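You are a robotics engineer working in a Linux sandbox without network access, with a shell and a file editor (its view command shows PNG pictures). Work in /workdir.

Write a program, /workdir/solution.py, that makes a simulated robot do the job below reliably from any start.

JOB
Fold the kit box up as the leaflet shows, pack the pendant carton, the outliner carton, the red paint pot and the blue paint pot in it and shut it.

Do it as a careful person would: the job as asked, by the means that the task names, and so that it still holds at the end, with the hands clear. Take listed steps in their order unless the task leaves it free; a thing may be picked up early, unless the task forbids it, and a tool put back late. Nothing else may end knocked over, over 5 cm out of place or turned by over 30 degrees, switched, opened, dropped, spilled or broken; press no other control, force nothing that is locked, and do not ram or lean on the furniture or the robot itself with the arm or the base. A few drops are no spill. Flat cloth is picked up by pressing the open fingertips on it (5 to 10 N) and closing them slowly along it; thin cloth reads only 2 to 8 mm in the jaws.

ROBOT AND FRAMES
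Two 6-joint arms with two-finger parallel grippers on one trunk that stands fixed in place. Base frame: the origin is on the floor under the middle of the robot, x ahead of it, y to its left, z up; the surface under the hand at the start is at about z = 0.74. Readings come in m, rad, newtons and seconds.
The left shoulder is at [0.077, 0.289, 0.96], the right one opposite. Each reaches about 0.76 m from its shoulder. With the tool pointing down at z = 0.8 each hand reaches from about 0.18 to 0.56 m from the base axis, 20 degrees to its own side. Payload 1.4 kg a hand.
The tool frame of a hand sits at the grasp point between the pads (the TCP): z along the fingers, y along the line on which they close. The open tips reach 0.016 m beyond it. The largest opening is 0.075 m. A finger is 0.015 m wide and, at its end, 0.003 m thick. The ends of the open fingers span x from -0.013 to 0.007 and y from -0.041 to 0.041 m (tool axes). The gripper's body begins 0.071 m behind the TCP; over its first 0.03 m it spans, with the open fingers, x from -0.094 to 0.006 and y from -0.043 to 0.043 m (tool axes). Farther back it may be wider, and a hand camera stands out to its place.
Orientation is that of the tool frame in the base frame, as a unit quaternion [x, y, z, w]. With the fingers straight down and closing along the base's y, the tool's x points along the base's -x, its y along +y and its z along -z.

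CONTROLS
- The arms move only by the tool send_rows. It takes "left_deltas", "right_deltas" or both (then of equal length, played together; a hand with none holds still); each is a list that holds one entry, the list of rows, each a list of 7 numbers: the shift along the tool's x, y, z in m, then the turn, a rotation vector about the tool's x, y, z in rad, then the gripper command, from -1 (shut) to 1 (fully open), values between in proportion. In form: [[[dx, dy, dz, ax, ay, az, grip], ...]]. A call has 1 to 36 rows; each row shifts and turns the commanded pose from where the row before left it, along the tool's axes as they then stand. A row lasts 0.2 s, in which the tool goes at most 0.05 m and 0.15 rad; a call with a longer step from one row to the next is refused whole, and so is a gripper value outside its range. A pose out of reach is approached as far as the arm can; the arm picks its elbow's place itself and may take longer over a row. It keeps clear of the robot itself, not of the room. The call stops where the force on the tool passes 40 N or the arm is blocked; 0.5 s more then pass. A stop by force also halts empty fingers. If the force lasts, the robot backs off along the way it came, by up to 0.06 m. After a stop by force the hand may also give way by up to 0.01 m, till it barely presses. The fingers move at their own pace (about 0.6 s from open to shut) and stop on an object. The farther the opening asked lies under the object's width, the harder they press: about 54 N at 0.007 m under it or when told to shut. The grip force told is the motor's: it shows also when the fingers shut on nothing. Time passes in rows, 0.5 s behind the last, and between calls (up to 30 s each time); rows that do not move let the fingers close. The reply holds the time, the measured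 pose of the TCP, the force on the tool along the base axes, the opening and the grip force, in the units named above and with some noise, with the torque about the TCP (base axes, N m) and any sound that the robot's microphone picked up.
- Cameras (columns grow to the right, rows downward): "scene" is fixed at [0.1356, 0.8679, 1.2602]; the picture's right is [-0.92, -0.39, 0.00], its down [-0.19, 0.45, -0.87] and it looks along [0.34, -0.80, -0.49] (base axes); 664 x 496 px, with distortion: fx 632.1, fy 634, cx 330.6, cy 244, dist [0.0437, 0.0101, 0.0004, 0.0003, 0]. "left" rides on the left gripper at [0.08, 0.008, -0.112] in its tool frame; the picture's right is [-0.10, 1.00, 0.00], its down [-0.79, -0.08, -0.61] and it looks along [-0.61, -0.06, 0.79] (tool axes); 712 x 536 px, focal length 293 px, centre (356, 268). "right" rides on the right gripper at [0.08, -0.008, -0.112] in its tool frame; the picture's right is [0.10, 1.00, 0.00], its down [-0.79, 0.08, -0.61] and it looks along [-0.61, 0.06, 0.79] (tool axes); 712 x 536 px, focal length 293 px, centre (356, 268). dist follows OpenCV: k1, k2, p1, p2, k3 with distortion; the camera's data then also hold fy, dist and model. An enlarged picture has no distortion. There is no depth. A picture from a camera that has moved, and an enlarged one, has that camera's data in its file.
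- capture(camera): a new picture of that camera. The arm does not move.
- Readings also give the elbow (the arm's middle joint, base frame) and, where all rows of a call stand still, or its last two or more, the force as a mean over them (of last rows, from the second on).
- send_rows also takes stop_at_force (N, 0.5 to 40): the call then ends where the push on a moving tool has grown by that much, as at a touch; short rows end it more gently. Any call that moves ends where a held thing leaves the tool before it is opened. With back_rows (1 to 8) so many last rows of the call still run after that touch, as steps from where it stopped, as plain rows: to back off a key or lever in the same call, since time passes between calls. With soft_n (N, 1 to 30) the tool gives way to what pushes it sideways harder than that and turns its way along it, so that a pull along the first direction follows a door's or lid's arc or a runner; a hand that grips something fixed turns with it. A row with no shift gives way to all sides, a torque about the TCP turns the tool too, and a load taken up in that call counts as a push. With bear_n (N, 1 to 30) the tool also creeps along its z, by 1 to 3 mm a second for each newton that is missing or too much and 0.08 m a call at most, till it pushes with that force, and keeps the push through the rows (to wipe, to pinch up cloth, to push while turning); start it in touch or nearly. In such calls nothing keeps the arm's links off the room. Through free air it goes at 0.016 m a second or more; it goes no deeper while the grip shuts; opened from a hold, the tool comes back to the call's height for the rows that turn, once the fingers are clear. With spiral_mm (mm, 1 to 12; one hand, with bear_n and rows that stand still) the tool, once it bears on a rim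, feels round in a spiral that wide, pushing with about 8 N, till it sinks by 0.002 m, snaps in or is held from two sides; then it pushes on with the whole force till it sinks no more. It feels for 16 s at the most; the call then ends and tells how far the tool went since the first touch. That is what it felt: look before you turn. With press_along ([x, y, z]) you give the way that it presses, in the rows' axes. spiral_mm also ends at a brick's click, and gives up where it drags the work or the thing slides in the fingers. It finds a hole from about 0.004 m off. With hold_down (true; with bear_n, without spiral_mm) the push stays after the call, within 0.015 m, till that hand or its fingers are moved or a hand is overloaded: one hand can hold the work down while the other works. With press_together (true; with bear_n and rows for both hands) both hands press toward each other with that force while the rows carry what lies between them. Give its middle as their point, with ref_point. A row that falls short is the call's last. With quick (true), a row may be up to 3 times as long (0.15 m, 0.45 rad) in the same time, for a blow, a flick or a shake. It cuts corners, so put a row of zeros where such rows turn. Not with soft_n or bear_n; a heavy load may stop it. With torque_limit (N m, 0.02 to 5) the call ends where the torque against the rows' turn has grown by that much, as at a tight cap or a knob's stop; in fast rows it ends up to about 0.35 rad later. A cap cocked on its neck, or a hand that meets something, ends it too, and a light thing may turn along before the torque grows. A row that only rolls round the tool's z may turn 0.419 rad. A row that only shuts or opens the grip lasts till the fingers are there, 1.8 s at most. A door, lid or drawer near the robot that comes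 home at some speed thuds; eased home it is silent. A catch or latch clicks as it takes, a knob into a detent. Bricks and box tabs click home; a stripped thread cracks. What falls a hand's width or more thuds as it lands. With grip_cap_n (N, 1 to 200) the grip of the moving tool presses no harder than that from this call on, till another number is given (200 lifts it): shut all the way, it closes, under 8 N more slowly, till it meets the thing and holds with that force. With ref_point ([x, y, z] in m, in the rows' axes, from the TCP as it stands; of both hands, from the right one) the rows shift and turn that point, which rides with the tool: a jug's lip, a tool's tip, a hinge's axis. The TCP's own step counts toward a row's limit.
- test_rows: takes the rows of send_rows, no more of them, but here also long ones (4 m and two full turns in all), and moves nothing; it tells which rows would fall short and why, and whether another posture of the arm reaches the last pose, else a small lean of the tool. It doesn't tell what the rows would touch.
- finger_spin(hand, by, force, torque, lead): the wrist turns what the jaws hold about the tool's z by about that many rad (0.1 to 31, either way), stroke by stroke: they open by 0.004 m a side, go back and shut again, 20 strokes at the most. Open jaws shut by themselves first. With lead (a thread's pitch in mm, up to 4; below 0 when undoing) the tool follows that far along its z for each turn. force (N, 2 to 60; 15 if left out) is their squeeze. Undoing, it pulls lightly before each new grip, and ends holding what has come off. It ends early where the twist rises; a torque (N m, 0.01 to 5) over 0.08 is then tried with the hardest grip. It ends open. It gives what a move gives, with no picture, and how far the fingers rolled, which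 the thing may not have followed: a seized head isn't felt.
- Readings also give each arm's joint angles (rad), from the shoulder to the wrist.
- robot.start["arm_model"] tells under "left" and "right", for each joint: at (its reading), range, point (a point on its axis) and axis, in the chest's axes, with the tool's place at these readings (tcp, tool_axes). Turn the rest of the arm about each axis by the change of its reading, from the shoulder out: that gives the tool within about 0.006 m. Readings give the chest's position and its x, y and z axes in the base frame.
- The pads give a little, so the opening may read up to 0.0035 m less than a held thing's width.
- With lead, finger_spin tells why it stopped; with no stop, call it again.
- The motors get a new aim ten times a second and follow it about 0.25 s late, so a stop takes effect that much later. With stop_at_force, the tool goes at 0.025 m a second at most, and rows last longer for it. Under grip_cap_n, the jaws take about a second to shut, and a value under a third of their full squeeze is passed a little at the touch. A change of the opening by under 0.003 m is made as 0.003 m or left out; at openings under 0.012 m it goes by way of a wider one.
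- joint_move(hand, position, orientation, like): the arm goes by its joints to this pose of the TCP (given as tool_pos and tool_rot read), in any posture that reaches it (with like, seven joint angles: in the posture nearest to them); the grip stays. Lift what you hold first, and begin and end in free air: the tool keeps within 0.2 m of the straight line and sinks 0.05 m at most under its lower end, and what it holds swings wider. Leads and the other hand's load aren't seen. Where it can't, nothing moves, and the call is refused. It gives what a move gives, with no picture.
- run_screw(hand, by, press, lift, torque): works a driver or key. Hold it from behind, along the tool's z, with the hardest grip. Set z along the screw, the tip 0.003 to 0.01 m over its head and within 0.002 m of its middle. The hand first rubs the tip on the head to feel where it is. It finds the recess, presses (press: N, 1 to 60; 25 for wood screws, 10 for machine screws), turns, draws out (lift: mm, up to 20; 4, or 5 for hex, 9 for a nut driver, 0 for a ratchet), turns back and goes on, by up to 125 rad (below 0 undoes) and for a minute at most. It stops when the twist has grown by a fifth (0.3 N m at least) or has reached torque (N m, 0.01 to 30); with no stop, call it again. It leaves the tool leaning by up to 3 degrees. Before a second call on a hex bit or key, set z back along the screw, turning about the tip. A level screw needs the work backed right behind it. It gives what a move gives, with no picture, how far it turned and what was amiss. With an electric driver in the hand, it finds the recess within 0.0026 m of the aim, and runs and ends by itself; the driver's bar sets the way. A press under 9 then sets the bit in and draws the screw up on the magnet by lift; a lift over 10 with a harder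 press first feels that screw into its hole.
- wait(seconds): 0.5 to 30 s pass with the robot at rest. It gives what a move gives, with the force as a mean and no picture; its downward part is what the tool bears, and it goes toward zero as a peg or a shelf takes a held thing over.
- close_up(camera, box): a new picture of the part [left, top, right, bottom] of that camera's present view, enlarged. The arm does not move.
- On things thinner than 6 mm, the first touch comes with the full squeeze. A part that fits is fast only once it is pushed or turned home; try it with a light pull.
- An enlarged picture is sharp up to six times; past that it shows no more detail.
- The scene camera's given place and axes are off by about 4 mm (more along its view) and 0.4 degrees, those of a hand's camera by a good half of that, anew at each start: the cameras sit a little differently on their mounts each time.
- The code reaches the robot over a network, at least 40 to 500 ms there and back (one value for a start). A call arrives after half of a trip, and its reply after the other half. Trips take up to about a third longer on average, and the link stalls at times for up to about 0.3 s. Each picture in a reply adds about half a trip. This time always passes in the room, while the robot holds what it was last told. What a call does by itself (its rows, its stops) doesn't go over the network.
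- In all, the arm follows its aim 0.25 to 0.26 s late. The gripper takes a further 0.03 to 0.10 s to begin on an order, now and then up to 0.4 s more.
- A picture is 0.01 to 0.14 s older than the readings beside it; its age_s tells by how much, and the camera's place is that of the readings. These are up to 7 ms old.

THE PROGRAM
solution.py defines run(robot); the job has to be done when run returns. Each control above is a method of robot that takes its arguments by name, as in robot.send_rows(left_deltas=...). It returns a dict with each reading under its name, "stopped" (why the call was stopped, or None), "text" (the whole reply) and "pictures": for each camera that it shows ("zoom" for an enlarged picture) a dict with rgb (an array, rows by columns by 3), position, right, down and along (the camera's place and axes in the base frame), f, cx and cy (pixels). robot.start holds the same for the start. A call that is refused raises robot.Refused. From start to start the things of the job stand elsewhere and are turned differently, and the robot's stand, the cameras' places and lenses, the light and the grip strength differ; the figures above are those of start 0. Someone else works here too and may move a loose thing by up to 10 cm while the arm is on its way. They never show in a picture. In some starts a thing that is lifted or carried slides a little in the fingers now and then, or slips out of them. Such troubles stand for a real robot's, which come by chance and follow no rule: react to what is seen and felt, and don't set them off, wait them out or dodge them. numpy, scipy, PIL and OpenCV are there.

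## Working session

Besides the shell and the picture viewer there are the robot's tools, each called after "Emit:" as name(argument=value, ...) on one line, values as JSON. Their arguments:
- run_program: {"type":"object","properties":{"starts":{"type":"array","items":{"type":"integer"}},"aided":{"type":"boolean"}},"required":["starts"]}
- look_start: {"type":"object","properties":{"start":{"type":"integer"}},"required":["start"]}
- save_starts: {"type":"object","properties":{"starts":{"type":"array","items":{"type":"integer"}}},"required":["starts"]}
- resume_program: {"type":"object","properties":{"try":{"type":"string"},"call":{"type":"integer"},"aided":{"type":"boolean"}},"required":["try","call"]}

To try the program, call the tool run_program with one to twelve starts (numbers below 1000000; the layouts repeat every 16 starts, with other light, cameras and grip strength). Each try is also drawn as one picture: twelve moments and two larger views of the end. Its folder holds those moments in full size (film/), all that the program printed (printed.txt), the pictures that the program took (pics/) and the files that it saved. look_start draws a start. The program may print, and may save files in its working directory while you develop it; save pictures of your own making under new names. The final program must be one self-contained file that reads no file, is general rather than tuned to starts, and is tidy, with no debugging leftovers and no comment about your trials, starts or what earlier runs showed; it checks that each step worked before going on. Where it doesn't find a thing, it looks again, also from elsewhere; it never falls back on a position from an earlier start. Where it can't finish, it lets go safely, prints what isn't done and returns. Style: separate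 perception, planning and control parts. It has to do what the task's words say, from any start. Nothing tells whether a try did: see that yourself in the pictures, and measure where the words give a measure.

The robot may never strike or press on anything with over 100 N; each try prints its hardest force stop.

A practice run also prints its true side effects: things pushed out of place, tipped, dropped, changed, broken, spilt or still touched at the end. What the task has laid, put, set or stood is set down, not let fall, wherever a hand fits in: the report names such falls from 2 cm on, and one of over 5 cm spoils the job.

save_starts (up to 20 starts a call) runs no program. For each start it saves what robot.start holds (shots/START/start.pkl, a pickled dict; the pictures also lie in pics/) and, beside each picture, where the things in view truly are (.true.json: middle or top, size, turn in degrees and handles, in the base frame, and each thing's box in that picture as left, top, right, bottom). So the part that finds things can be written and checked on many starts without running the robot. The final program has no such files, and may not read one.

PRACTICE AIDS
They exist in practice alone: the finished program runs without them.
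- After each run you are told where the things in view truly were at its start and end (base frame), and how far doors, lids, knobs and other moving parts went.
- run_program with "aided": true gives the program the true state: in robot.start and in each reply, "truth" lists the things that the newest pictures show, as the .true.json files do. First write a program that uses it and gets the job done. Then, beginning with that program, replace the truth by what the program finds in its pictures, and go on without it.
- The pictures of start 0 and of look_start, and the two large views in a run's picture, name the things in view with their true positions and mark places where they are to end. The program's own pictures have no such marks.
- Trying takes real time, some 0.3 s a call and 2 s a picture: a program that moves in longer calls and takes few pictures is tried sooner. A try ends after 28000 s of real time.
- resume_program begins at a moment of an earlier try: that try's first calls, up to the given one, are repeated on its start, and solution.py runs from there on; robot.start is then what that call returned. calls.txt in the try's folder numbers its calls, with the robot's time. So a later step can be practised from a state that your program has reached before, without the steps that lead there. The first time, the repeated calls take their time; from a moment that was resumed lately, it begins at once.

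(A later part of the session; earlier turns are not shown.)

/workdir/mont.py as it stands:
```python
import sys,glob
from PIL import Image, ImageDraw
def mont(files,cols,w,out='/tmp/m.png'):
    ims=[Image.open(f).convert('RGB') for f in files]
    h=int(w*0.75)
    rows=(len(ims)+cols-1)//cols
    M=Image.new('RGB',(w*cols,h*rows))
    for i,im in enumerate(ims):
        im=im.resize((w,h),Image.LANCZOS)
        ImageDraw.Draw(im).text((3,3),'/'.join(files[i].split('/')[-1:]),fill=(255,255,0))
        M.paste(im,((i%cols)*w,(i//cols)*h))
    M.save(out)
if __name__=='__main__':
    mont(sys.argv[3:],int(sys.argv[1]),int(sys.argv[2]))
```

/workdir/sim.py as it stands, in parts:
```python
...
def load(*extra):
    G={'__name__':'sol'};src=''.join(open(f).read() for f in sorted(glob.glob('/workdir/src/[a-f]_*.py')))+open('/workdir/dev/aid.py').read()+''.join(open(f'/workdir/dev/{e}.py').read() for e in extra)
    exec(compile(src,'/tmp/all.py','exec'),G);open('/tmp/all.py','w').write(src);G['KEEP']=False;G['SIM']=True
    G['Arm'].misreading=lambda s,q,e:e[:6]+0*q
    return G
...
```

Emit:
run_program(starts=[0,1,3,4,6,8,10,11,14,15], aided=true)

```text
start 0: the program ran to its end; ended at 64 s after 32 calls; force stops 0; side effects: none; picture: runs/044_start0/film.png
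truly, at the start (base frame, m): kit box middle [0.39, 0.134, 0.741], turned -17.0 degrees; pendant carton middle [0.564, -0.222, 0.75], turned -150.0 degrees; kit box inside top [0.391, 0.136, 0.743], turned -17.0 degrees; outliner carton middle [0.446, -0.129, 0.75], turned -173.0 degrees; red paint pot middle [0.59, -0.005, 0.752], turned 13.0 degrees; blue paint pot middle [0.33, -0.154, 0.752], turned -10.0 degrees; kit box left side middle [0.292, 0.164, 0.741], turned to -0.0 degrees (shut 90.0, open 0.0); kit box left front ear middle [0.261, 0.061, 0.741], turned to -0.0 degrees (shut 90.0, open 0.0); kit box front wall middle [0.359, 0.031, 0.741], turned to -0.0 degrees (shut 90.0, open 0.0); kit box wall top middle [0.35, 0.002, 0.741], turned to -0.0 degrees (shut 90.0, open 0.0); kit box inner wall middle [0.342, -0.026, 0.741], turned to -0.0 degrees (shut 90.0, open 0.0); kit box left back ear middle [0.323, 0.267, 0.741], turned to 0.0 degrees (shut 90.0, open 0.0); kit box back wall middle [0.422, 0.238, 0.741], turned to -0.0 degrees (shut 90.0, open 0.0); kit box right side middle [0.489, 0.104, 0.741], turned to -0.0 degrees (shut 90.0, open 0.0); kit box right front ear middle [0.458, 0.002, 0.741], turned to -0.0 degrees (shut 90.0, open 0.0); kit box right back ear middle [0.52, 0.207, 0.741], turned to 0.0 degrees (shut 90.0, open 0.0)
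truly, at the end (base frame, m): kit box middle [0.39, 0.134, 0.741], turned -17.0 degrees; pendant carton middle [0.564, -0.222, 0.75], turned -150.0 degrees; kit box inside top [0.391, 0.136, 0.743], turned -17.0 degrees; outliner carton middle [0.446, -0.129, 0.75], turned -173.0 degrees; red paint pot middle [0.59, -0.005, 0.752], turned 13.0 degrees; blue paint pot middle [0.33, -0.154, 0.752], turned -10.0 degrees; kit box left back ear middle [0.323, 0.267, 0.741], turned to 0.0 degrees (shut 90.0, open 0.0); kit box left lid wing middle [0.364, 0.367, 0.741], turned to 0.0 degrees (shut 90.0, open 0.0); kit box left side middle [0.292, 0.164, 0.741], turned to -0.0 degrees (shut 90.0, open 0.0); kit box back wall middle [0.422, 0.238, 0.741], turned to -0.0 degrees (shut 90.0, open 0.0); kit box lid middle [0.451, 0.337, 0.741], turned to 0.0 degrees (shut 90.0, open 0.0); kit box lid flap middle [0.48, 0.431, 0.741], turned to 0.0 degrees (shut 90.0, open 0.0); kit box left front ear middle [0.261, 0.061, 0.741], turned to -0.0 degrees (shut 90.0, open 0.0); kit box right lid wing middle [0.541, 0.313, 0.741], turned to 0.0 degrees (shut 90.0, open 0.0); kit box right back ear middle [0.52, 0.207, 0.741], turned to 0.0 degrees (shut 90.0, open 0.0); kit box inner wall middle [0.342, -0.026, 0.741], turned to -0.0 degrees (shut 90.0, open 0.0)
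truly, parts that move: kit box left side turns from 90 (shut) to 0 (open) degrees: -0 at the start, -0 to -0 on the way, -0 at the end; kit box left front ear turns from 90 (shut) to 0 (open) degrees: -0 at the start, -0 to -0 on the way, -0 at the end; kit box front wall turns from 90 (shut) to 0 (open) degrees: -0 at the start, -0 to -0 on the way, -0 at the end; kit box wall top turns from 90 (shut) to 0 (open) degrees: -0 at the start, -0 to -0 on the way, -0 at the end; kit box inner wall turns from 90 (shut) to 0 (open) degrees: -0 at the start, -0 to -0 on the way, -0 at the end; kit box left back ear turns from 90 (shut) to 0 (open) degrees: 0 at the start, 0 to 0 on the way, 0 at the end; kit box back wall turns from 90 (shut) to 0 (open) degrees: -0 at the start, -0 to -0 on the way, -0 at the end; kit box right side turns from 90 (shut) to 0 (open) degrees: -0 at the start, -0 to -0 on the way, -0 at the end

start 1: the program ran to its end; ended at 66 s after 32 calls; force stops 0; side effects: none; picture: runs/044_start1/film.png
truly, at the start (base frame, m): kit box middle [0.444, -0.022, 0.741], turned 3.0 degrees; pendant carton middle [0.312, -0.241, 0.75], turned 121.0 degrees; kit box inside top [0.444, -0.02, 0.743], turned 3.0 degrees; outliner carton middle [0.489, -0.314, 0.75], turned 147.0 degrees; red paint pot middle [0.315, -0.37, 0.752], turned -9.0 degrees; blue paint pot middle [0.598, -0.253, 0.752], turned -165.0 degrees; kit box left side middle [0.341, -0.027, 0.741], turned to -0.0 degrees (shut 90.0, open 0.0); kit box left back ear middle [0.336, 0.08, 0.741], turned to 0.0 degrees (shut 90.0, open 0.0); kit box left front ear middle [0.347, -0.135, 0.741], turned to -0.0 degrees (shut 90.0, open 0.0); kit box back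 wall middle [0.438, 0.086, 0.741], turned to -0.0 degrees (shut 90.0, open 0.0); kit box left lid wing middle [0.341, 0.188, 0.741], turned to 0.0 degrees (shut 90.0, open 0.0); kit box inner wall middle [0.453, -0.189, 0.741], turned to -0.0 degrees (shut 90.0, open 0.0); kit box wall top middle [0.451, -0.16, 0.741], turned to -0.0 degrees (shut 90.0, open 0.0); kit box front wall middle [0.45, -0.13, 0.741], turned to -0.0 degrees (shut 90.0, open 0.0); kit box lid middle [0.433, 0.189, 0.741], turned to 0.0 degrees (shut 90.0, open 0.0); kit box right side middle [0.547, -0.017, 0.741], turned to -0.0 degrees (shut 90.0, open 0.0)
truly, at the end (base frame, m): kit box middle [0.444, -0.022, 0.741], turned 3.0 degrees; pendant carton middle [0.312, -0.241, 0.75], turned 121.0 degrees; kit box inside top [0.444, -0.02, 0.743], turned 3.0 degrees; outliner carton middle [0.489, -0.314, 0.75], turned 147.0 degrees; red paint pot middle [0.315, -0.37, 0.752], turned -9.0 degrees; blue paint pot middle [0.598, -0.253, 0.752], turned -165.0 degrees; kit box left lid wing middle [0.341, 0.188, 0.741], turned to 0.0 degrees (shut 90.0, open 0.0); kit box lid flap middle [0.428, 0.287, 0.741], turned to 0.0 degrees (shut 90.0, open 0.0); kit box left front ear middle [0.347, -0.135, 0.741], turned to -0.0 degrees (shut 90.0, open 0.0); kit box lid middle [0.433, 0.189, 0.741], turned to 0.0 degrees (shut 90.0, open 0.0); kit box inner wall middle [0.453, -0.189, 0.741], turned to -0.0 degrees (shut 90.0, open 0.0); kit box wall top middle [0.451, -0.16, 0.741], turned to -0.0 degrees (shut 90.0, open 0.0); kit box left back ear middle [0.336, 0.08, 0.741], turned to 0.0 degrees (shut 90.0, open 0.0); kit box front wall middle [0.45, -0.13, 0.741], turned to -0.0 degrees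 (shut 90.0, open 0.0); kit box right lid wing middle [0.525, 0.197, 0.741], turned to 0.0 degrees (shut 90.0, open 0.0); kit box back wall middle [0.438, 0.086, 0.741], turned to -0.0 degrees (shut 90.0, open 0.0)
truly, parts that move: kit box left side turns from 90 (shut) to 0 (open) degrees: -0 at the start, -0 to -0 on the way, -0 at the end; kit box left back ear turns from 90 (shut) to 0 (open) degrees: 0 at the start, 0 to 0 on the way, 0 at the end; kit box left front ear turns from 90 (shut) to 0 (open) degrees: -0 at the start, -0 to -0 on the way, -0 at the end; kit box back wall turns from 90 (shut) to 0 (open) degrees: -0 at the start, -0 to -0 on the way, -0 at the end; kit box left lid wing turns from 90 (shut) to 0 (open) degrees: 0 at the start, 0 to 0 on the way, 0 at the end; kit box inner wall turns from 90 (shut) to 0 (open) degrees: -0 at the start, -0 to -0 on the way, -0 at the end; kit box wall top turns from 90 (shut) to 0 (open) degrees: -0 at the start, -0 to -0 on the way, -0 at the end; kit box front wall turns from 90 (shut) to 0 (open) degrees: -0 at the start, -0 to -0 on the way, -0 at the end

start 3: the program ran to its end; ended at 62 s after 30 calls; force stops 0; side effects: none; picture: runs/044_start3/film.png
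truly, at the start (base frame, m): kit box middle [0.476, 0.111, 0.741], turned 11.0 degrees; pendant carton middle [0.465, -0.229, 0.75], turned 135.0 degrees; kit box inside top [0.475, 0.112, 0.743], turned 11.0 degrees; outliner carton middle [0.503, -0.137, 0.75], turned 15.0 degrees; red paint pot middle [0.488, -0.309, 0.752], turned -92.0 degrees; blue paint pot middle [0.64, -0.234, 0.752], turned -90.0 degrees; kit box left side middle [0.374, 0.092, 0.741], turned to -0.0 degrees (shut 90.0, open 0.0); kit box left front ear middle [0.394, -0.014, 0.741], turned to -0.0 degrees (shut 90.0, open 0.0); kit box left back ear middle [0.354, 0.197, 0.741], turned to 0.0 degrees (shut 90.0, open 0.0); kit box front wall middle [0.496, 0.004, 0.741], turned to -0.0 degrees (shut 90.0, open 0.0); kit box wall top middle [0.501, -0.025, 0.741], turned to -0.0 degrees (shut 90.0, open 0.0); kit box inner wall middle [0.507, -0.054, 0.741], turned to -0.0 degrees (shut 90.0, open 0.0); kit box back wall middle [0.455, 0.217, 0.741], turned to -0.0 degrees (shut 90.0, open 0.0); kit box left lid wing middle [0.345, 0.304, 0.741], turned to 0.0 degrees (shut 90.0, open 0.0); kit box right side middle [0.577, 0.13, 0.741], turned to -0.0 degrees (shut 90.0, open 0.0); kit box lid middle [0.436, 0.318, 0.741], turned to 0.0 degrees (shut 90.0, open 0.0)
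truly, at the end (base frame, m): kit box middle [0.476, 0.111, 0.741], turned 11.0 degrees; pendant carton middle [0.465, -0.229, 0.75], turned 135.0 degrees; kit box inside top [0.475, 0.112, 0.743], turned 11.0 degrees; outliner carton middle [0.503, -0.137, 0.75], turned 15.0 degrees; red paint pot middle [0.488, -0.309, 0.752], turned -92.0 degrees; kit box left lid wing middle [0.345, 0.304, 0.741], turned to 0.0 degrees (shut 90.0, open 0.0); kit box left back ear middle [0.354, 0.197, 0.741], turned to 0.0 degrees (shut 90.0, open 0.0); kit box lid middle [0.436, 0.318, 0.741], turned to 0.0 degrees (shut 90.0, open 0.0); kit box lid flap middle [0.418, 0.415, 0.741], turned to 0.0 degrees (shut 90.0, open 0.0); kit box back wall middle [0.455, 0.217, 0.741], turned to -0.0 degrees (shut 90.0, open 0.0); kit box left side middle [0.374, 0.092, 0.741], turned to -0.0 degrees (shut 90.0, open 0.0); kit box right lid wing middle [0.526, 0.339, 0.741], turned to 0.0 degrees (shut 90.0, open 0.0); kit box right back ear middle [0.557, 0.236, 0.741], turned to 0.0 degrees (shut 90.0, open 0.0); kit box left front ear middle [0.394, -0.014, 0.741], turned to -0.0 degrees (shut 90.0, open 0.0); kit box inner wall middle [0.507, -0.054, 0.741], turned to -0.0 degrees (shut 90.0, open 0.0); kit box right side middle [0.577, 0.13, 0.741], turned to -0.0 degrees (shut 90.0, open 0.0)
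truly, parts that move: kit box left side turns from 90 (shut) to 0 (open) degrees: -0 at the start, -0 to -0 on the way, -0 at the end; kit box left front ear turns from 90 (shut) to 0 (open) degrees: -0 at the start, -0 to -0 on the way, -0 at the end; kit box left back ear turns from 90 (shut) to 0 (open) degrees: 0 at the start, 0 to 0 on the way, 0 at the end; kit box front wall turns from 90 (shut) to 0 (open) degrees: -0 at the start, -0 to -0 on the way, -0 at the end; kit box wall top turns from 90 (shut) to 0 (open) degrees: -0 at the start, -0 to -0 on the way, -0 at the end; kit box inner wall turns from 90 (shut) to 0 (open) degrees: -0 at the start, -0 to -0 on the way, -0 at the end; kit box back wall turns from 90 (shut) to 0 (open) degrees: -0 at the start, -0 to -0 on the way, -0 at the end; kit box left lid wing turns from 90 (shut) to 0 (open) degrees: 0 at the start, 0 to 0 on the way, 0 at the end

start 4: the program ran to its end; ended at 56 s after 32 calls; force stops 0; side effects: none; picture: runs/044_start4/film.png
truly, at the start (base frame, m): kit box middle [0.327, 0.16, 0.741], turned -4.0 degrees; pendant carton middle [0.49, 0.003, 0.75], turned 132.0 degrees; kit box inside top [0.327, 0.162, 0.743], turned -4.0 degrees; outliner carton middle [0.422, -0.104, 0.75], turned 100.0 degrees; red paint pot middle [0.301, -0.139, 0.752], turned -104.0 degrees; blue paint pot middle [0.543, -0.153, 0.752], turned 22.0 degrees; kit box left side middle [0.224, 0.167, 0.741], turned to -0.0 degrees (shut 90.0, open 0.0); kit box front wall middle [0.321, 0.052, 0.741], turned to -0.0 degrees (shut 90.0, open 0.0); kit box left front ear middle [0.218, 0.059, 0.741], turned to -0.0 degrees (shut 90.0, open 0.0); kit box back wall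 middle [0.334, 0.268, 0.741], turned to -0.0 degrees (shut 90.0, open 0.0); kit box wall top middle [0.319, 0.022, 0.741], turned to -0.0 degrees (shut 90.0, open 0.0); kit box right side middle [0.43, 0.154, 0.741], turned to -0.0 degrees (shut 90.0, open 0.0); kit box inner wall middle [0.317, -0.007, 0.741], turned to -0.0 degrees (shut 90.0, open 0.0); kit box left back ear middle [0.231, 0.274, 0.741], turned to 0.0 degrees (shut 90.0, open 0.0); kit box right front ear middle [0.423, 0.046, 0.741], turned to -0.0 degrees (shut 90.0, open 0.0); kit box right back ear middle [0.437, 0.261, 0.741], turned to 0.0 degrees (shut 90.0, open 0.0)
truly, at the end (base frame, m): kit box middle [0.327, 0.16, 0.741], turned -4.0 degrees; pendant carton middle [0.49, 0.003, 0.75], turned 132.0 degrees; kit box inside top [0.327, 0.162, 0.743], turned -4.0 degrees; outliner carton middle [0.422, -0.104, 0.75], turned 100.0 degrees; red paint pot middle [0.301, -0.139, 0.752], turned -104.0 degrees; blue paint pot middle [0.543, -0.153, 0.752], turned 22.0 degrees; kit box left lid wing middle [0.248, 0.38, 0.741], turned to 0.0 degrees (shut 90.0, open 0.0); kit box left back ear middle [0.231, 0.274, 0.741], turned to 0.0 degrees (shut 90.0, open 0.0); kit box lid middle [0.341, 0.371, 0.741], turned to 0.0 degrees (shut 90.0, open 0.0); kit box back wall middle [0.334, 0.268, 0.741], turned to -0.0 degrees (shut 90.0, open 0.0); kit box left side middle [0.224, 0.167, 0.741], turned to -0.0 degrees (shut 90.0, open 0.0); kit box right lid wing middle [0.433, 0.368, 0.741], turned to 0.0 degrees (shut 90.0, open 0.0); kit box right back ear middle [0.437, 0.261, 0.741], turned to 0.0 degrees (shut 90.0, open 0.0); kit box right side middle [0.43, 0.154, 0.741], turned to -0.0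 degrees (shut 90.0, open 0.0); kit box left front ear middle [0.218, 0.059, 0.741], turned to -0.0 degrees (shut 90.0, open 0.0); kit box front wall middle [0.321, 0.052, 0.741], turned to -0.0 degrees (shut 90.0, open 0.0)
truly, parts that move: kit box left side turns from 90 (shut) to 0 (open) degrees: -0 at the start, -0 to -0 on the way, -0 at the end; kit box front wall turns from 90 (shut) to 0 (open) degrees: -0 at the start, -0 to -0 on the way, -0 at the end; kit box left front ear turns from 90 (shut) to 0 (open) degrees: -0 at the start, -0 to -0 on the way, -0 at the end; kit box back wall turns from 90 (shut) to 0 (open) degrees: -0 at the start, -0 to -0 on the way, -0 at the end; kit box wall top turns from 90 (shut) to 0 (open) degrees: -0 at the start, -0 to -0 on the way, -0 at the end; kit box right side turns from 90 (shut) to 0 (open) degrees: -0 at the start, -0 to -0 on the way, -0 at the end; kit box inner wall turns from 90 (shut) to 0 (open) degrees: -0 at the start, -0 to -0 on the way, -0 at the end; kit box left back ear turns from 90 (shut) to 0 (open) degrees: 0 at the start, 0 to 0 on the way, 0 at the end

start 6: the program ran to its end; ended at 61 s after 32 calls; force stops 0; side effects: none; picture: runs/044_start6/film.png
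truly, at the start (base frame, m): kit box middle [0.419, 0.052, 0.741], turned 30.0 degrees; pendant carton middle [0.592, -0.243, 0.75], turned -132.0 degrees; kit box inside top [0.418, 0.054, 0.743], turned 30.0 degrees; outliner carton middle [0.389, -0.195, 0.75], turned -139.0 degrees; red paint pot middle [0.241, -0.331, 0.752], turned 29.0 degrees; blue paint pot middle [0.491, -0.184, 0.752], turned -90.0 degrees; kit box left back ear middle [0.275, 0.093, 0.741], turned to 0.0 degrees (shut 90.0, open 0.0); kit box left side middle [0.329, 0.0, 0.741], turned to -0.0 degrees (shut 90.0, open 0.0); kit box back wall middle [0.364, 0.146, 0.741], turned to -0.0 degrees (shut 90.0, open 0.0); kit box left lid wing middle [0.231, 0.191, 0.741], turned to 0.0 degrees (shut 90.0, open 0.0); kit box left front ear middle [0.383, -0.093, 0.741], turned to -0.0 degrees (shut 90.0, open 0.0); kit box lid middle [0.312, 0.235, 0.741], turned to -0.0 degrees (shut 90.0, open 0.0); kit box front wall middle [0.473, -0.041, 0.741], turned to -0.0 degrees (shut 90.0, open 0.0); kit box right back ear middle [0.454, 0.197, 0.741], turned to 0.0 degrees (shut 90.0, open 0.0); kit box inner wall middle [0.503, -0.093, 0.741], turned to -0.0 degrees (shut 90.0, open 0.0); kit box right side middle [0.508, 0.104, 0.741], turned to -0.0 degrees (shut 90.0, open 0.0)
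truly, at the end (base frame, m): kit box middle [0.419, 0.052, 0.741], turned 30.0 degrees; pendant carton middle [0.592, -0.243, 0.75], turned -132.0 degrees; kit box inside top [0.418, 0.054, 0.743], turned 30.0 degrees; outliner carton middle [0.389, -0.195, 0.75], turned -139.0 degrees; red paint pot middle [0.241, -0.331, 0.752], turned 29.0 degrees; blue paint pot middle [0.491, -0.184, 0.752], turned -90.0 degrees; kit box lid flap middle [0.263, 0.32, 0.741], turned to 0.0 degrees (shut 90.0, open 0.0); kit box lid middle [0.312, 0.235, 0.741], turned to -0.0 degrees (shut 90.0, open 0.0); kit box left lid wing middle [0.231, 0.191, 0.741], turned to 0.0 degrees (shut 90.0, open 0.0); kit box right lid wing middle [0.391, 0.284, 0.741], turned to 0.0 degrees (shut 90.0, open 0.0); kit box back wall middle [0.364, 0.146, 0.741], turned to -0.0 degrees (shut 90.0, open 0.0); kit box left back ear middle [0.275, 0.093, 0.741], turned to 0.0 degrees (shut 90.0, open 0.0); kit box right back ear middle [0.454, 0.197, 0.741], turned to 0.0 degrees (shut 90.0, open 0.0); kit box left front ear middle [0.383, -0.093, 0.741], turned to -0.0 degrees (shut 90.0, open 0.0); kit box left side middle [0.329, 0.0, 0.741], turned to -0.0 degrees (shut 90.0, open 0.0); kit box inner wall middle [0.503, -0.093, 0.741], turned to -0.0 degrees (shut 90.0, open 0.0)
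truly, parts that move: kit box left back ear turns from 90 (shut) to 0 (open) degrees: 0 at the start, 0 to 0 on the way, 0 at the end; kit box left side turns from 90 (shut) to 0 (open) degrees: -0 at the start, -0 to -0 on the way, -0 at the end; kit box back wall turns from 90 (shut) to 0 (open) degrees: -0 at the start, -0 to -0 on the way, -0 at the end; kit box left lid wing turns from 90 (shut) to 0 (open) degrees: 0 at the start, 0 to 0 on the way, 0 at the end; kit box left front ear turns from 90 (shut) to 0 (open) degrees: -0 at the start, -0 to -0 on the way, -0 at the end; kit box lid turns from 90 (shut) to 0 (open) degrees: -0 at the start, -0 to -0 on the way, -0 at the end; kit box front wall turns from 90 (shut) to 0 (open) degrees: -0 at the start, -0 to -0 on the way, -0 at the end; kit box right back ear turns from 90 (shut) to 0 (open) degrees: 0 at the start, 0 to 0 on the way, 0 at the end

start 8: the program ran to its end; ended at 65 s after 32 calls; force stops 0; side effects: none; picture: runs/044_start8/film.png
truly, at the start (base frame, m): kit box middle [0.436, 0.082, 0.741], turned 164.0 degrees; pendant carton middle [0.544, -0.275, 0.75], turned 136.0 degrees; kit box inside top [0.436, 0.08, 0.743], turned 164.0 degrees; outliner carton middle [0.332, -0.347, 0.75], turned 82.0 degrees; red paint pot middle [0.407, -0.347, 0.752], turned -13.0 degrees; blue paint pot middle [0.471, -0.435, 0.752], turned -120.0 degrees; kit box right back ear middle [0.308, 0.007, 0.741], turned to 0.0 degrees (shut 90.0, open 0.0); kit box right lid wing middle [0.288, -0.099, 0.741], turned to 0.0 degrees (shut 90.0, open 0.0); kit box back wall middle [0.407, -0.022, 0.741], turned to -0.0 degrees (shut 90.0, open 0.0); kit box right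 side middle [0.337, 0.11, 0.741], turned to -0.0 degrees (shut 90.0, open 0.0); kit box lid middle [0.378, -0.121, 0.741], turned to 0.0 degrees (shut 90.0, open 0.0); kit box lid flap middle [0.351, -0.216, 0.741], turned to 0.0 degrees (shut 90.0, open 0.0); kit box left lid wing middle [0.466, -0.15, 0.741], turned to 0.0 degrees (shut 90.0, open 0.0); kit box left back ear middle [0.506, -0.05, 0.741], turned to 0.0 degrees (shut 90.0, open 0.0); kit box right front ear middle [0.367, 0.214, 0.741], turned to -0.0 degrees (shut 90.0, open 0.0); kit box left side middle [0.536, 0.053, 0.741], turned to -0.0 degrees (shut 90.0, open 0.0)
truly, at the end (base frame, m): kit box middle [0.436, 0.082, 0.741], turned 164.0 degrees; pendant carton middle [0.544, -0.275, 0.75], turned 136.0 degrees; kit box inside top [0.436, 0.08, 0.743], turned 164.0 degrees; outliner carton middle [0.332, -0.347, 0.75], turned 82.0 degrees; red paint pot middle [0.407, -0.347, 0.752], turned -13.0 degrees; blue paint pot middle [0.471, -0.435, 0.752], turned -120.0 degrees; kit box lid flap middle [0.351, -0.216, 0.741], turned to 0.0 degrees (shut 90.0, open 0.0); kit box right front ear middle [0.367, 0.214, 0.741], turned to -0.0 degrees (shut 90.0, open 0.0); kit box right lid wing middle [0.288, -0.099, 0.741], turned to 0.0 degrees (shut 90.0, open 0.0); kit box right side middle [0.337, 0.11, 0.741], turned to -0.0 degrees (shut 90.0, open 0.0); kit box lid middle [0.378, -0.121, 0.741], turned to 0.0 degrees (shut 90.0, open 0.0); kit box inner wall middle [0.483, 0.243, 0.741], turned to -0.0 degrees (shut 90.0, open 0.0); kit box wall top middle [0.475, 0.215, 0.741], turned to -0.0 degrees (shut 90.0, open 0.0); kit box front wall middle [0.466, 0.186, 0.741], turned to -0.0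 degrees (shut 90.0, open 0.0); kit box left lid wing middle [0.466, -0.15, 0.741], turned to 0.0 degrees (shut 90.0, open 0.0); kit box right back ear middle [0.308, 0.007, 0.741], turned to 0.0 degrees (shut 90.0, open 0.0)
truly, parts that move: kit box right back ear turns from 90 (shut) to 0 (open) degrees: 0 at the start, 0 to 0 on the way, 0 at the end; kit box right lid wing turns from 90 (shut) to 0 (open) degrees: 0 at the start, 0 to 0 on the way, 0 at the end; kit box back wall turns from 90 (shut) to 0 (open) degrees: -0 at the start, -0 to -0 on the way, -0 at the end; kit box right side turns from 90 (shut) to 0 (open) degrees: -0 at the start, -0 to -0 on the way, -0 at the end; kit box lid turns from 90 (shut) to 0 (open) degrees: 0 at the start, 0 to 0 on the way, 0 at the end; kit box lid flap turns from 90 (shut) to 0 (open) degrees: 0 at the start, 0 to 0 on the way, 0 at the end; kit box left lid wing turns from 90 (shut) to 0 (open) degrees: 0 at the start, 0 to 0 on the way, 0 at the end; kit box left back ear turns from 90 (shut) to 0 (open) degrees: 0 at the start, 0 to 0 on the way, 0 at the end

start 10: the program ran to its end; ended at 59 s after 32 calls; force stops 0; side effects: none; picture: runs/044_start10/film.png
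truly, at the start (base frame, m): kit box middle [0.324, 0.196, 0.741], turned 79.0 degrees; pendant carton middle [0.501, 0.017, 0.75], turned -64.0 degrees; kit box inside top [0.322, 0.197, 0.743], turned 79.0 degrees; outliner carton middle [0.375, -0.013, 0.75], turned -2.0 degrees; red paint pot middle [0.557, 0.269, 0.752], turned -132.0 degrees; blue paint pot middle [0.252, 0.017, 0.752], turned 84.0 degrees; kit box left side middle [0.304, 0.095, 0.741], turned to -0.0 degrees (shut 90.0, open 0.0); kit box right side middle [0.344, 0.298, 0.741], turned to -0.0 degrees (shut 90.0, open 0.0); kit box back wall middle [0.218, 0.217, 0.741], turned to -0.0 degrees (shut 90.0, open 0.0); kit box left back ear middle [0.198, 0.116, 0.741], turned to 0.0 degrees (shut 90.0, open 0.0); kit box right back ear middle [0.238, 0.318, 0.741], turned to 0.0 degrees (shut 90.0, open 0.0); kit box left front ear middle [0.409, 0.074, 0.741], turned to -0.0 degrees (shut 90.0, open 0.0); kit box front wall middle [0.43, 0.175, 0.741], turned to -0.0 degrees (shut 90.0, open 0.0); kit box right front ear middle [0.449, 0.276, 0.741], turned to -0.0 degrees (shut 90.0, open 0.0); kit box wall top middle [0.459, 0.169, 0.741], turned to -0.0 degrees (shut 90.0, open 0.0); kit box inner wall middle [0.488, 0.164, 0.741], turned to -0.0 degrees (shut 90.0, open 0.0)
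truly, at the end (base frame, m): kit box middle [0.324, 0.196, 0.741], turned 79.0 degrees; pendant carton middle [0.501, 0.017, 0.75], turned -64.0 degrees; kit box inside top [0.322, 0.197, 0.743], turned 79.0 degrees; outliner carton middle [0.375, -0.013, 0.75], turned -2.0 degrees; red paint pot middle [0.557, 0.269, 0.752], turned -132.0 degrees; blue paint pot middle [0.252, 0.017, 0.752], turned 84.0 degrees; kit box right back ear middle [0.238, 0.318, 0.741], turned to 0.0 degrees (shut 90.0, open 0.0); kit box right side middle [0.344, 0.298, 0.741], turned to -0.0 degrees (shut 90.0, open 0.0); kit box back wall middle [0.218, 0.217, 0.741], turned to -0.0 degrees (shut 90.0, open 0.0); kit box right lid wing middle [0.131, 0.329, 0.741], turned to 0.0 degrees (shut 90.0, open 0.0); kit box lid middle [0.117, 0.237, 0.741], turned to -0.0 degrees (shut 90.0, open 0.0); kit box right front ear middle [0.449, 0.276, 0.741], turned to -0.0 degrees (shut 90.0, open 0.0); kit box left back ear middle [0.198, 0.116, 0.741], turned to 0.0 degrees (shut 90.0, open 0.0); kit box front wall middle [0.43, 0.175, 0.741], turned to -0.0 degrees (shut 90.0, open 0.0); kit box left lid wing middle [0.095, 0.147, 0.741], turned to 0.0 degrees (shut 90.0, open 0.0); kit box left side middle [0.304, 0.095, 0.741], turned to -0.0 degrees (shut 90.0, open 0.0)
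truly, parts that move: kit box left side turns from 90 (shut) to 0 (open) degrees: -0 at the start, -0 to -0 on the way, -0 at the end; kit box right side turns from 90 (shut) to 0 (open) degrees: -0 at the start, -0 to -0 on the way, -0 at the end; kit box back wall turns from 90 (shut) to 0 (open) degrees: -0 at the start, -0 to -0 on the way, -0 at the end; kit box left back ear turns from 90 (shut) to 0 (open) degrees: 0 at the start, 0 to 0 on the way, 0 at the end; kit box right back ear turns from 90 (shut) to 0 (open) degrees: 0 at the start, 0 to 0 on the way, 0 at the end; kit box left front ear turns from 90 (shut) to 0 (open) degrees: -0 at the start, -0 to -0 on the way, -0 at the end; kit box front wall turns from 90 (shut) to 0 (open) degrees: -0 at the start, -0 to -0 on the way, -0 at the end; kit box right front ear turns from 90 (shut) to 0 (open) degrees: -0 at the start, -0 to -0 on the way, -0 at the end

start 11: the program ran to its end; ended at 49 s after 28 calls; force stops 0; side effects: none; picture: runs/044_start11/film.png
truly, at the start (base frame, m): kit box middle [0.45, 0.18, 0.741], turned 39.0 degrees; pendant carton middle [0.583, -0.075, 0.75], turned -94.0 degrees; kit box inside top [0.449, 0.182, 0.743], turned 39.0 degrees; outliner carton middle [0.337, 0.026, 0.75], turned 131.0 degrees; red paint pot middle [0.662, -0.046, 0.752], turned 57.0 degrees; blue paint pot middle [0.471, -0.167, 0.752], turned -46.0 degrees; kit box left back ear middle [0.302, 0.2, 0.741], turned to 0.0 degrees (shut 90.0, open 0.0); kit box left side middle [0.369, 0.116, 0.741], turned to -0.0 degrees (shut 90.0, open 0.0); kit box left lid wing middle [0.243, 0.29, 0.741], turned to 0.0 degrees (shut 90.0, open 0.0); kit box back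 wall middle [0.382, 0.265, 0.741], turned to -0.0 degrees (shut 90.0, open 0.0); kit box lid middle [0.317, 0.345, 0.741], turned to 0.0 degrees (shut 90.0, open 0.0); kit box left front ear middle [0.436, 0.032, 0.741], turned to -0.0 degrees (shut 90.0, open 0.0); kit box right back ear middle [0.463, 0.329, 0.741], turned to 0.0 degrees (shut 90.0, open 0.0); kit box lid flap middle [0.256, 0.422, 0.741], turned to 0.0 degrees (shut 90.0, open 0.0); kit box front wall middle [0.517, 0.096, 0.741], turned to -0.0 degrees (shut 90.0, open 0.0); kit box right lid wing middle [0.387, 0.405, 0.741], turned to 0.0 degrees (shut 90.0, open 0.0)
truly, at the end (base frame, m): kit box middle [0.45, 0.18, 0.741], turned 39.0 degrees; pendant carton middle [0.583, -0.075, 0.75], turned -94.0 degrees; kit box inside top [0.449, 0.182, 0.743], turned 39.0 degrees; outliner carton middle [0.337, 0.026, 0.75], turned 131.0 degrees; red paint pot middle [0.662, -0.046, 0.752], turned 57.0 degrees; blue paint pot middle [0.471, -0.167, 0.752], turned -46.0 degrees; kit box left lid wing middle [0.243, 0.29, 0.741], turned to 0.0 degrees (shut 90.0, open 0.0); kit box lid middle [0.317, 0.345, 0.741], turned to 0.0 degrees (shut 90.0, open 0.0); kit box lid flap middle [0.256, 0.422, 0.741], turned to 0.0 degrees (shut 90.0, open 0.0); kit box left back ear middle [0.302, 0.2, 0.741], turned to 0.0 degrees (shut 90.0, open 0.0); kit box back wall middle [0.382, 0.265, 0.741], turned to -0.0 degrees (shut 90.0, open 0.0); kit box right lid wing middle [0.387, 0.405, 0.741], turned to 0.0 degrees (shut 90.0, open 0.0); kit box right back ear middle [0.463, 0.329, 0.741], turned to 0.0 degrees (shut 90.0, open 0.0); kit box left side middle [0.369, 0.116, 0.741], turned to -0.0 degrees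 (shut 90.0, open 0.0); leaflet middle [0.586, 0.388, 0.873], turned -54.0 degrees; kit box right side middle [0.53, 0.245, 0.741], turned to -0.0 degrees (shut 90.0, open 0.0)
truly, parts that move: kit box left back ear turns from 90 (shut) to 0 (open) degrees: 0 at the start, 0 to 0 on the way, 0 at the end; kit box left side turns from 90 (shut) to 0 (open) degrees: -0 at the start, -0 to -0 on the way, -0 at the end; kit box left lid wing turns from 90 (shut) to 0 (open) degrees: 0 at the start, 0 to 0 on the way, 0 at the end; kit box back wall turns from 90 (shut) to 0 (open) degrees: -0 at the start, -0 to -0 on the way, -0 at the end; kit box lid turns from 90 (shut) to 0 (open) degrees: 0 at the start, 0 to 0 on the way, 0 at the end; kit box left front ear turns from 90 (shut) to 0 (open) degrees: -0 at the start, -0 to -0 on the way, -0 at the end; kit box right back ear turns from 90 (shut) to 0 (open) degrees: 0 at the start, 0 to 0 on the way, 0 at the end; kit box lid flap turns from 90 (shut) to 0 (open) degrees: 0 at the start, 0 to 0 on the way, 0 at the end

start 14: the program ran to its end; ended at 60 s after 32 calls; force stops 0; side effects: none; picture: runs/044_start14/film.png
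truly, at the start (base frame, m): kit box middle [0.343, 0.113, 0.741], turned -29.0 degrees; pendant carton middle [0.319, -0.325, 0.75], turned 14.0 degrees; kit box inside top [0.344, 0.114, 0.743], turned -29.0 degrees; outliner carton middle [0.483, -0.174, 0.75], turned 30.0 degrees; red paint pot middle [0.24, -0.16, 0.752], turned -21.0 degrees; blue paint pot middle [0.243, -0.253, 0.752], turned -8.0 degrees; kit box front wall middle [0.29, 0.018, 0.741], turned to -0.0 degrees (shut 90.0, open 0.0); kit box wall top middle [0.275, -0.008, 0.741], turned to -0.0 degrees (shut 90.0, open 0.0); kit box left front ear middle [0.2, 0.069, 0.741], turned to -0.0 degrees (shut 90.0, open 0.0); kit box inner wall middle [0.261, -0.034, 0.741], turned to -0.0 degrees (shut 90.0, open 0.0); kit box left side middle [0.253, 0.163, 0.741], turned to -0.0 degrees (shut 90.0, open 0.0); kit box right front ear middle [0.38, -0.031, 0.741], turned to -0.0 degrees (shut 90.0, open 0.0); kit box right side middle [0.433, 0.062, 0.741], turned to -0.0 degrees (shut 90.0, open 0.0); kit box back wall middle [0.396, 0.207, 0.741], turned to -0.0 degrees (shut 90.0, open 0.0); kit box left back ear middle [0.306, 0.257, 0.741], turned to 0.0 degrees (shut 90.0, open 0.0); kit box right back ear middle [0.485, 0.156, 0.741], turned to 0.0 degrees (shut 90.0, open 0.0)
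truly, at the end (base frame, m): kit box middle [0.343, 0.113, 0.741], turned -29.0 degrees; pendant carton middle [0.319, -0.325, 0.75], turned 14.0 degrees; kit box inside top [0.344, 0.114, 0.743], turned -29.0 degrees; outliner carton middle [0.483, -0.174, 0.75], turned 30.0 degrees; red paint pot middle [0.24, -0.16, 0.752], turned -21.0 degrees; blue paint pot middle [0.243, -0.253, 0.752], turned -8.0 degrees; kit box left back ear middle [0.306, 0.257, 0.741], turned to 0.0 degrees (shut 90.0, open 0.0); kit box left lid wing middle [0.367, 0.345, 0.741], turned to 0.0 degrees (shut 90.0, open 0.0); kit box left side middle [0.253, 0.163, 0.741], turned to -0.0 degrees (shut 90.0, open 0.0); kit box back wall middle [0.396, 0.207, 0.741], turned to -0.0 degrees (shut 90.0, open 0.0); kit box lid middle [0.446, 0.297, 0.741], turned to 0.0 degrees (shut 90.0, open 0.0); kit box lid flap middle [0.494, 0.383, 0.741], turned to 0.0 degrees (shut 90.0, open 0.0); kit box left front ear middle [0.2, 0.069, 0.741], turned to -0.0 degrees (shut 90.0, open 0.0); kit box right lid wing middle [0.528, 0.255, 0.741], turned to 0.0 degrees (shut 90.0, open 0.0); kit box right back ear middle [0.485, 0.156, 0.741], turned to 0.0 degrees (shut 90.0, open 0.0); kit box inner wall middle [0.261, -0.034, 0.741], turned to -0.0 degrees (shut 90.0, open 0.0)
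truly, parts that move: kit box front wall turns from 90 (shut) to 0 (open) degrees: -0 at the start, -0 to -0 on the way, -0 at the end; kit box wall top turns from 90 (shut) to 0 (open) degrees: -0 at the start, -0 to -0 on the way, -0 at the end; kit box left front ear turns from 90 (shut) to 0 (open) degrees: -0 at the start, -0 to -0 on the way, -0 at the end; kit box inner wall turns from 90 (shut) to 0 (open) degrees: -0 at the start, -0 to -0 on the way, -0 at the end; kit box left side turns from 90 (shut) to 0 (open) degrees: -0 at the start, -0 to -0 on the way, -0 at the end; kit box right front ear turns from 90 (shut) to 0 (open) degrees: -0 at the start, -0 to -0 on the way, -0 at the end; kit box right side turns from 90 (shut) to 0 (open) degrees: -0 at the start, -0 to -0 on the way, -0 at the end; kit box back wall turns from 90 (shut) to 0 (open) degrees: -0 at the start, -0 to -0 on the way, -0 at the end

start 15: the program ran to its end; ended at 47 s after 28 calls; force stops 0; side effects: none; picture: runs/044_start15/film.png
truly, at the start (base frame, m): kit box middle [0.491, 0.007, 0.741], turned -23.0 degrees; pendant carton middle [0.368, -0.182, 0.75], turned -115.0 degrees; kit box inside top [0.492, 0.009, 0.743], turned -23.0 degrees; outliner carton middle [0.358, -0.311, 0.75], turned -156.0 degrees; red paint pot middle [0.659, -0.175, 0.752], turned -70.0 degrees; blue paint pot middle [0.579, -0.286, 0.752], turned 83.0 degrees; kit box left front ear middle [0.354, -0.052, 0.741], turned to -0.0 degrees (shut 90.0, open 0.0); kit box left side middle [0.396, 0.047, 0.741], turned to -0.0 degrees (shut 90.0, open 0.0); kit box inner wall middle [0.426, -0.147, 0.741], turned to 0.0 degrees (shut 90.0, open 0.0); kit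 box wall top middle [0.437, -0.12, 0.741], turned to -0.0 degrees (shut 90.0, open 0.0); kit box front wall middle [0.449, -0.092, 0.741], turned to -0.0 degrees (shut 90.0, open 0.0); kit box left back ear middle [0.438, 0.146, 0.741], turned to 0.0 degrees (shut 90.0, open 0.0); kit box right front ear middle [0.544, -0.132, 0.741], turned to -0.0 degrees (shut 90.0, open 0.0); kit box back wall middle [0.533, 0.107, 0.741], turned to -0.0 degrees (shut 90.0, open 0.0); kit box left lid wing middle [0.49, 0.241, 0.741], turned to 0.0 degrees (shut 90.0, open 0.0); kit box right side middle [0.586, -0.033, 0.741], turned to -0.0 degrees (shut 90.0, open 0.0)
truly, at the end (base frame, m): kit box middle [0.491, 0.007, 0.741], turned -23.0 degrees; pendant carton middle [0.368, -0.182, 0.75], turned -115.0 degrees; kit box inside top [0.492, 0.009, 0.743], turned -23.0 degrees; outliner carton middle [0.358, -0.311, 0.75], turned -156.0 degrees; red paint pot middle [0.659, -0.175, 0.752], turned -70.0 degrees; blue paint pot middle [0.579, -0.286, 0.752], turned 83.0 degrees; kit box inner wall middle [0.426, -0.147, 0.741], turned to 0.0 degrees (shut 90.0, open 0.0); kit box left lid wing middle [0.49, 0.241, 0.741], turned to 0.0 degrees (shut 90.0, open 0.0); kit box left back ear middle [0.438, 0.146, 0.741], turned to 0.0 degrees (shut 90.0, open 0.0); kit box wall top middle [0.437, -0.12, 0.741], turned to -0.0 degrees (shut 90.0, open 0.0); kit box left front ear middle [0.354, -0.052, 0.741], turned to -0.0 degrees (shut 90.0, open 0.0); kit box front wall middle [0.449, -0.092, 0.741], turned to -0.0 degrees (shut 90.0, open 0.0); kit box left side middle [0.396, 0.047, 0.741], turned to -0.0 degrees (shut 90.0, open 0.0); kit box lid middle [0.574, 0.202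, 0.741], turned to 0.0 degrees (shut 90.0, open 0.0); kit box right front ear middle [0.544, -0.132, 0.741], turned to -0.0 degrees (shut 90.0, open 0.0); kit box back wall middle [0.533, 0.107, 0.741], turned to -0.0 degrees (shut 90.0, open 0.0)
truly, parts that move: kit box left front ear turns from 90 (shut) to 0 (open) degrees: -0 at the start, -0 to -0 on the way, -0 at the end; kit box left side turns from 90 (shut) to 0 (open) degrees: -0 at the start, -0 to -0 on the way, -0 at the end; kit box inner wall turns from 90 (shut) to 0 (open) degrees: 0 at the start, 0 to 0 on the way, 0 at the end; kit box wall top turns from 90 (shut) to 0 (open) degrees: -0 at the start, -0 to -0 on the way, -0 at the end; kit box front wall turns from 90 (shut) to 0 (open) degrees: -0 at the start, -0 to -0 on the way, -0 at the end; kit box left back ear turns from 90 (shut) to 0 (open) degrees: 0 at the start, 0 to 0 on the way, 0 at the end; kit box right front ear turns from 90 (shut) to 0 (open) degrees: -0 at the start, -0 to -0 on the way, -0 at the end; kit box back wall turns from 90 (shut) to 0 (open) degrees: -0 at the start, -0 to -0 on the way, -0 at the end
```

```bash
cd /workdir && python3 mont.py 4 400 $(ls runs/044_start10/pics/*.png | head -8) $(ls runs/044_start4/pics/*.png | head -4) $(ls runs/044_start4/pics/*right.png | head -4); python3 - <<'E'
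import pickle,glob
for d in sorted(glob.glob('/workdir/runs/044*')):
    D=pickle.load(open(d+'/data.pkl','rb'));L=[t for s in D['shots'] for t in s['truth'] if not any(k in t['name'] for k in('kit','pot','carton'))]
    print(d[-7:],{t['name']:(t.get('centre'),t.get('yaw'),t.get('size')) for t in L})
E
```

```text
_start0 {}
_start1 {}
start10 {'leaflet': ([0.512, 0.565, 0.873], -33.0, [0.42, 0.193, 0.265])}
start11 {'leaflet': ([0.586, 0.388, 0.873], -54.0, [0.42, 0.193, 0.265])}
start14 {}
start15 {}
_start3 {}
_start4 {}
_start6 {}
_start8 {}
```

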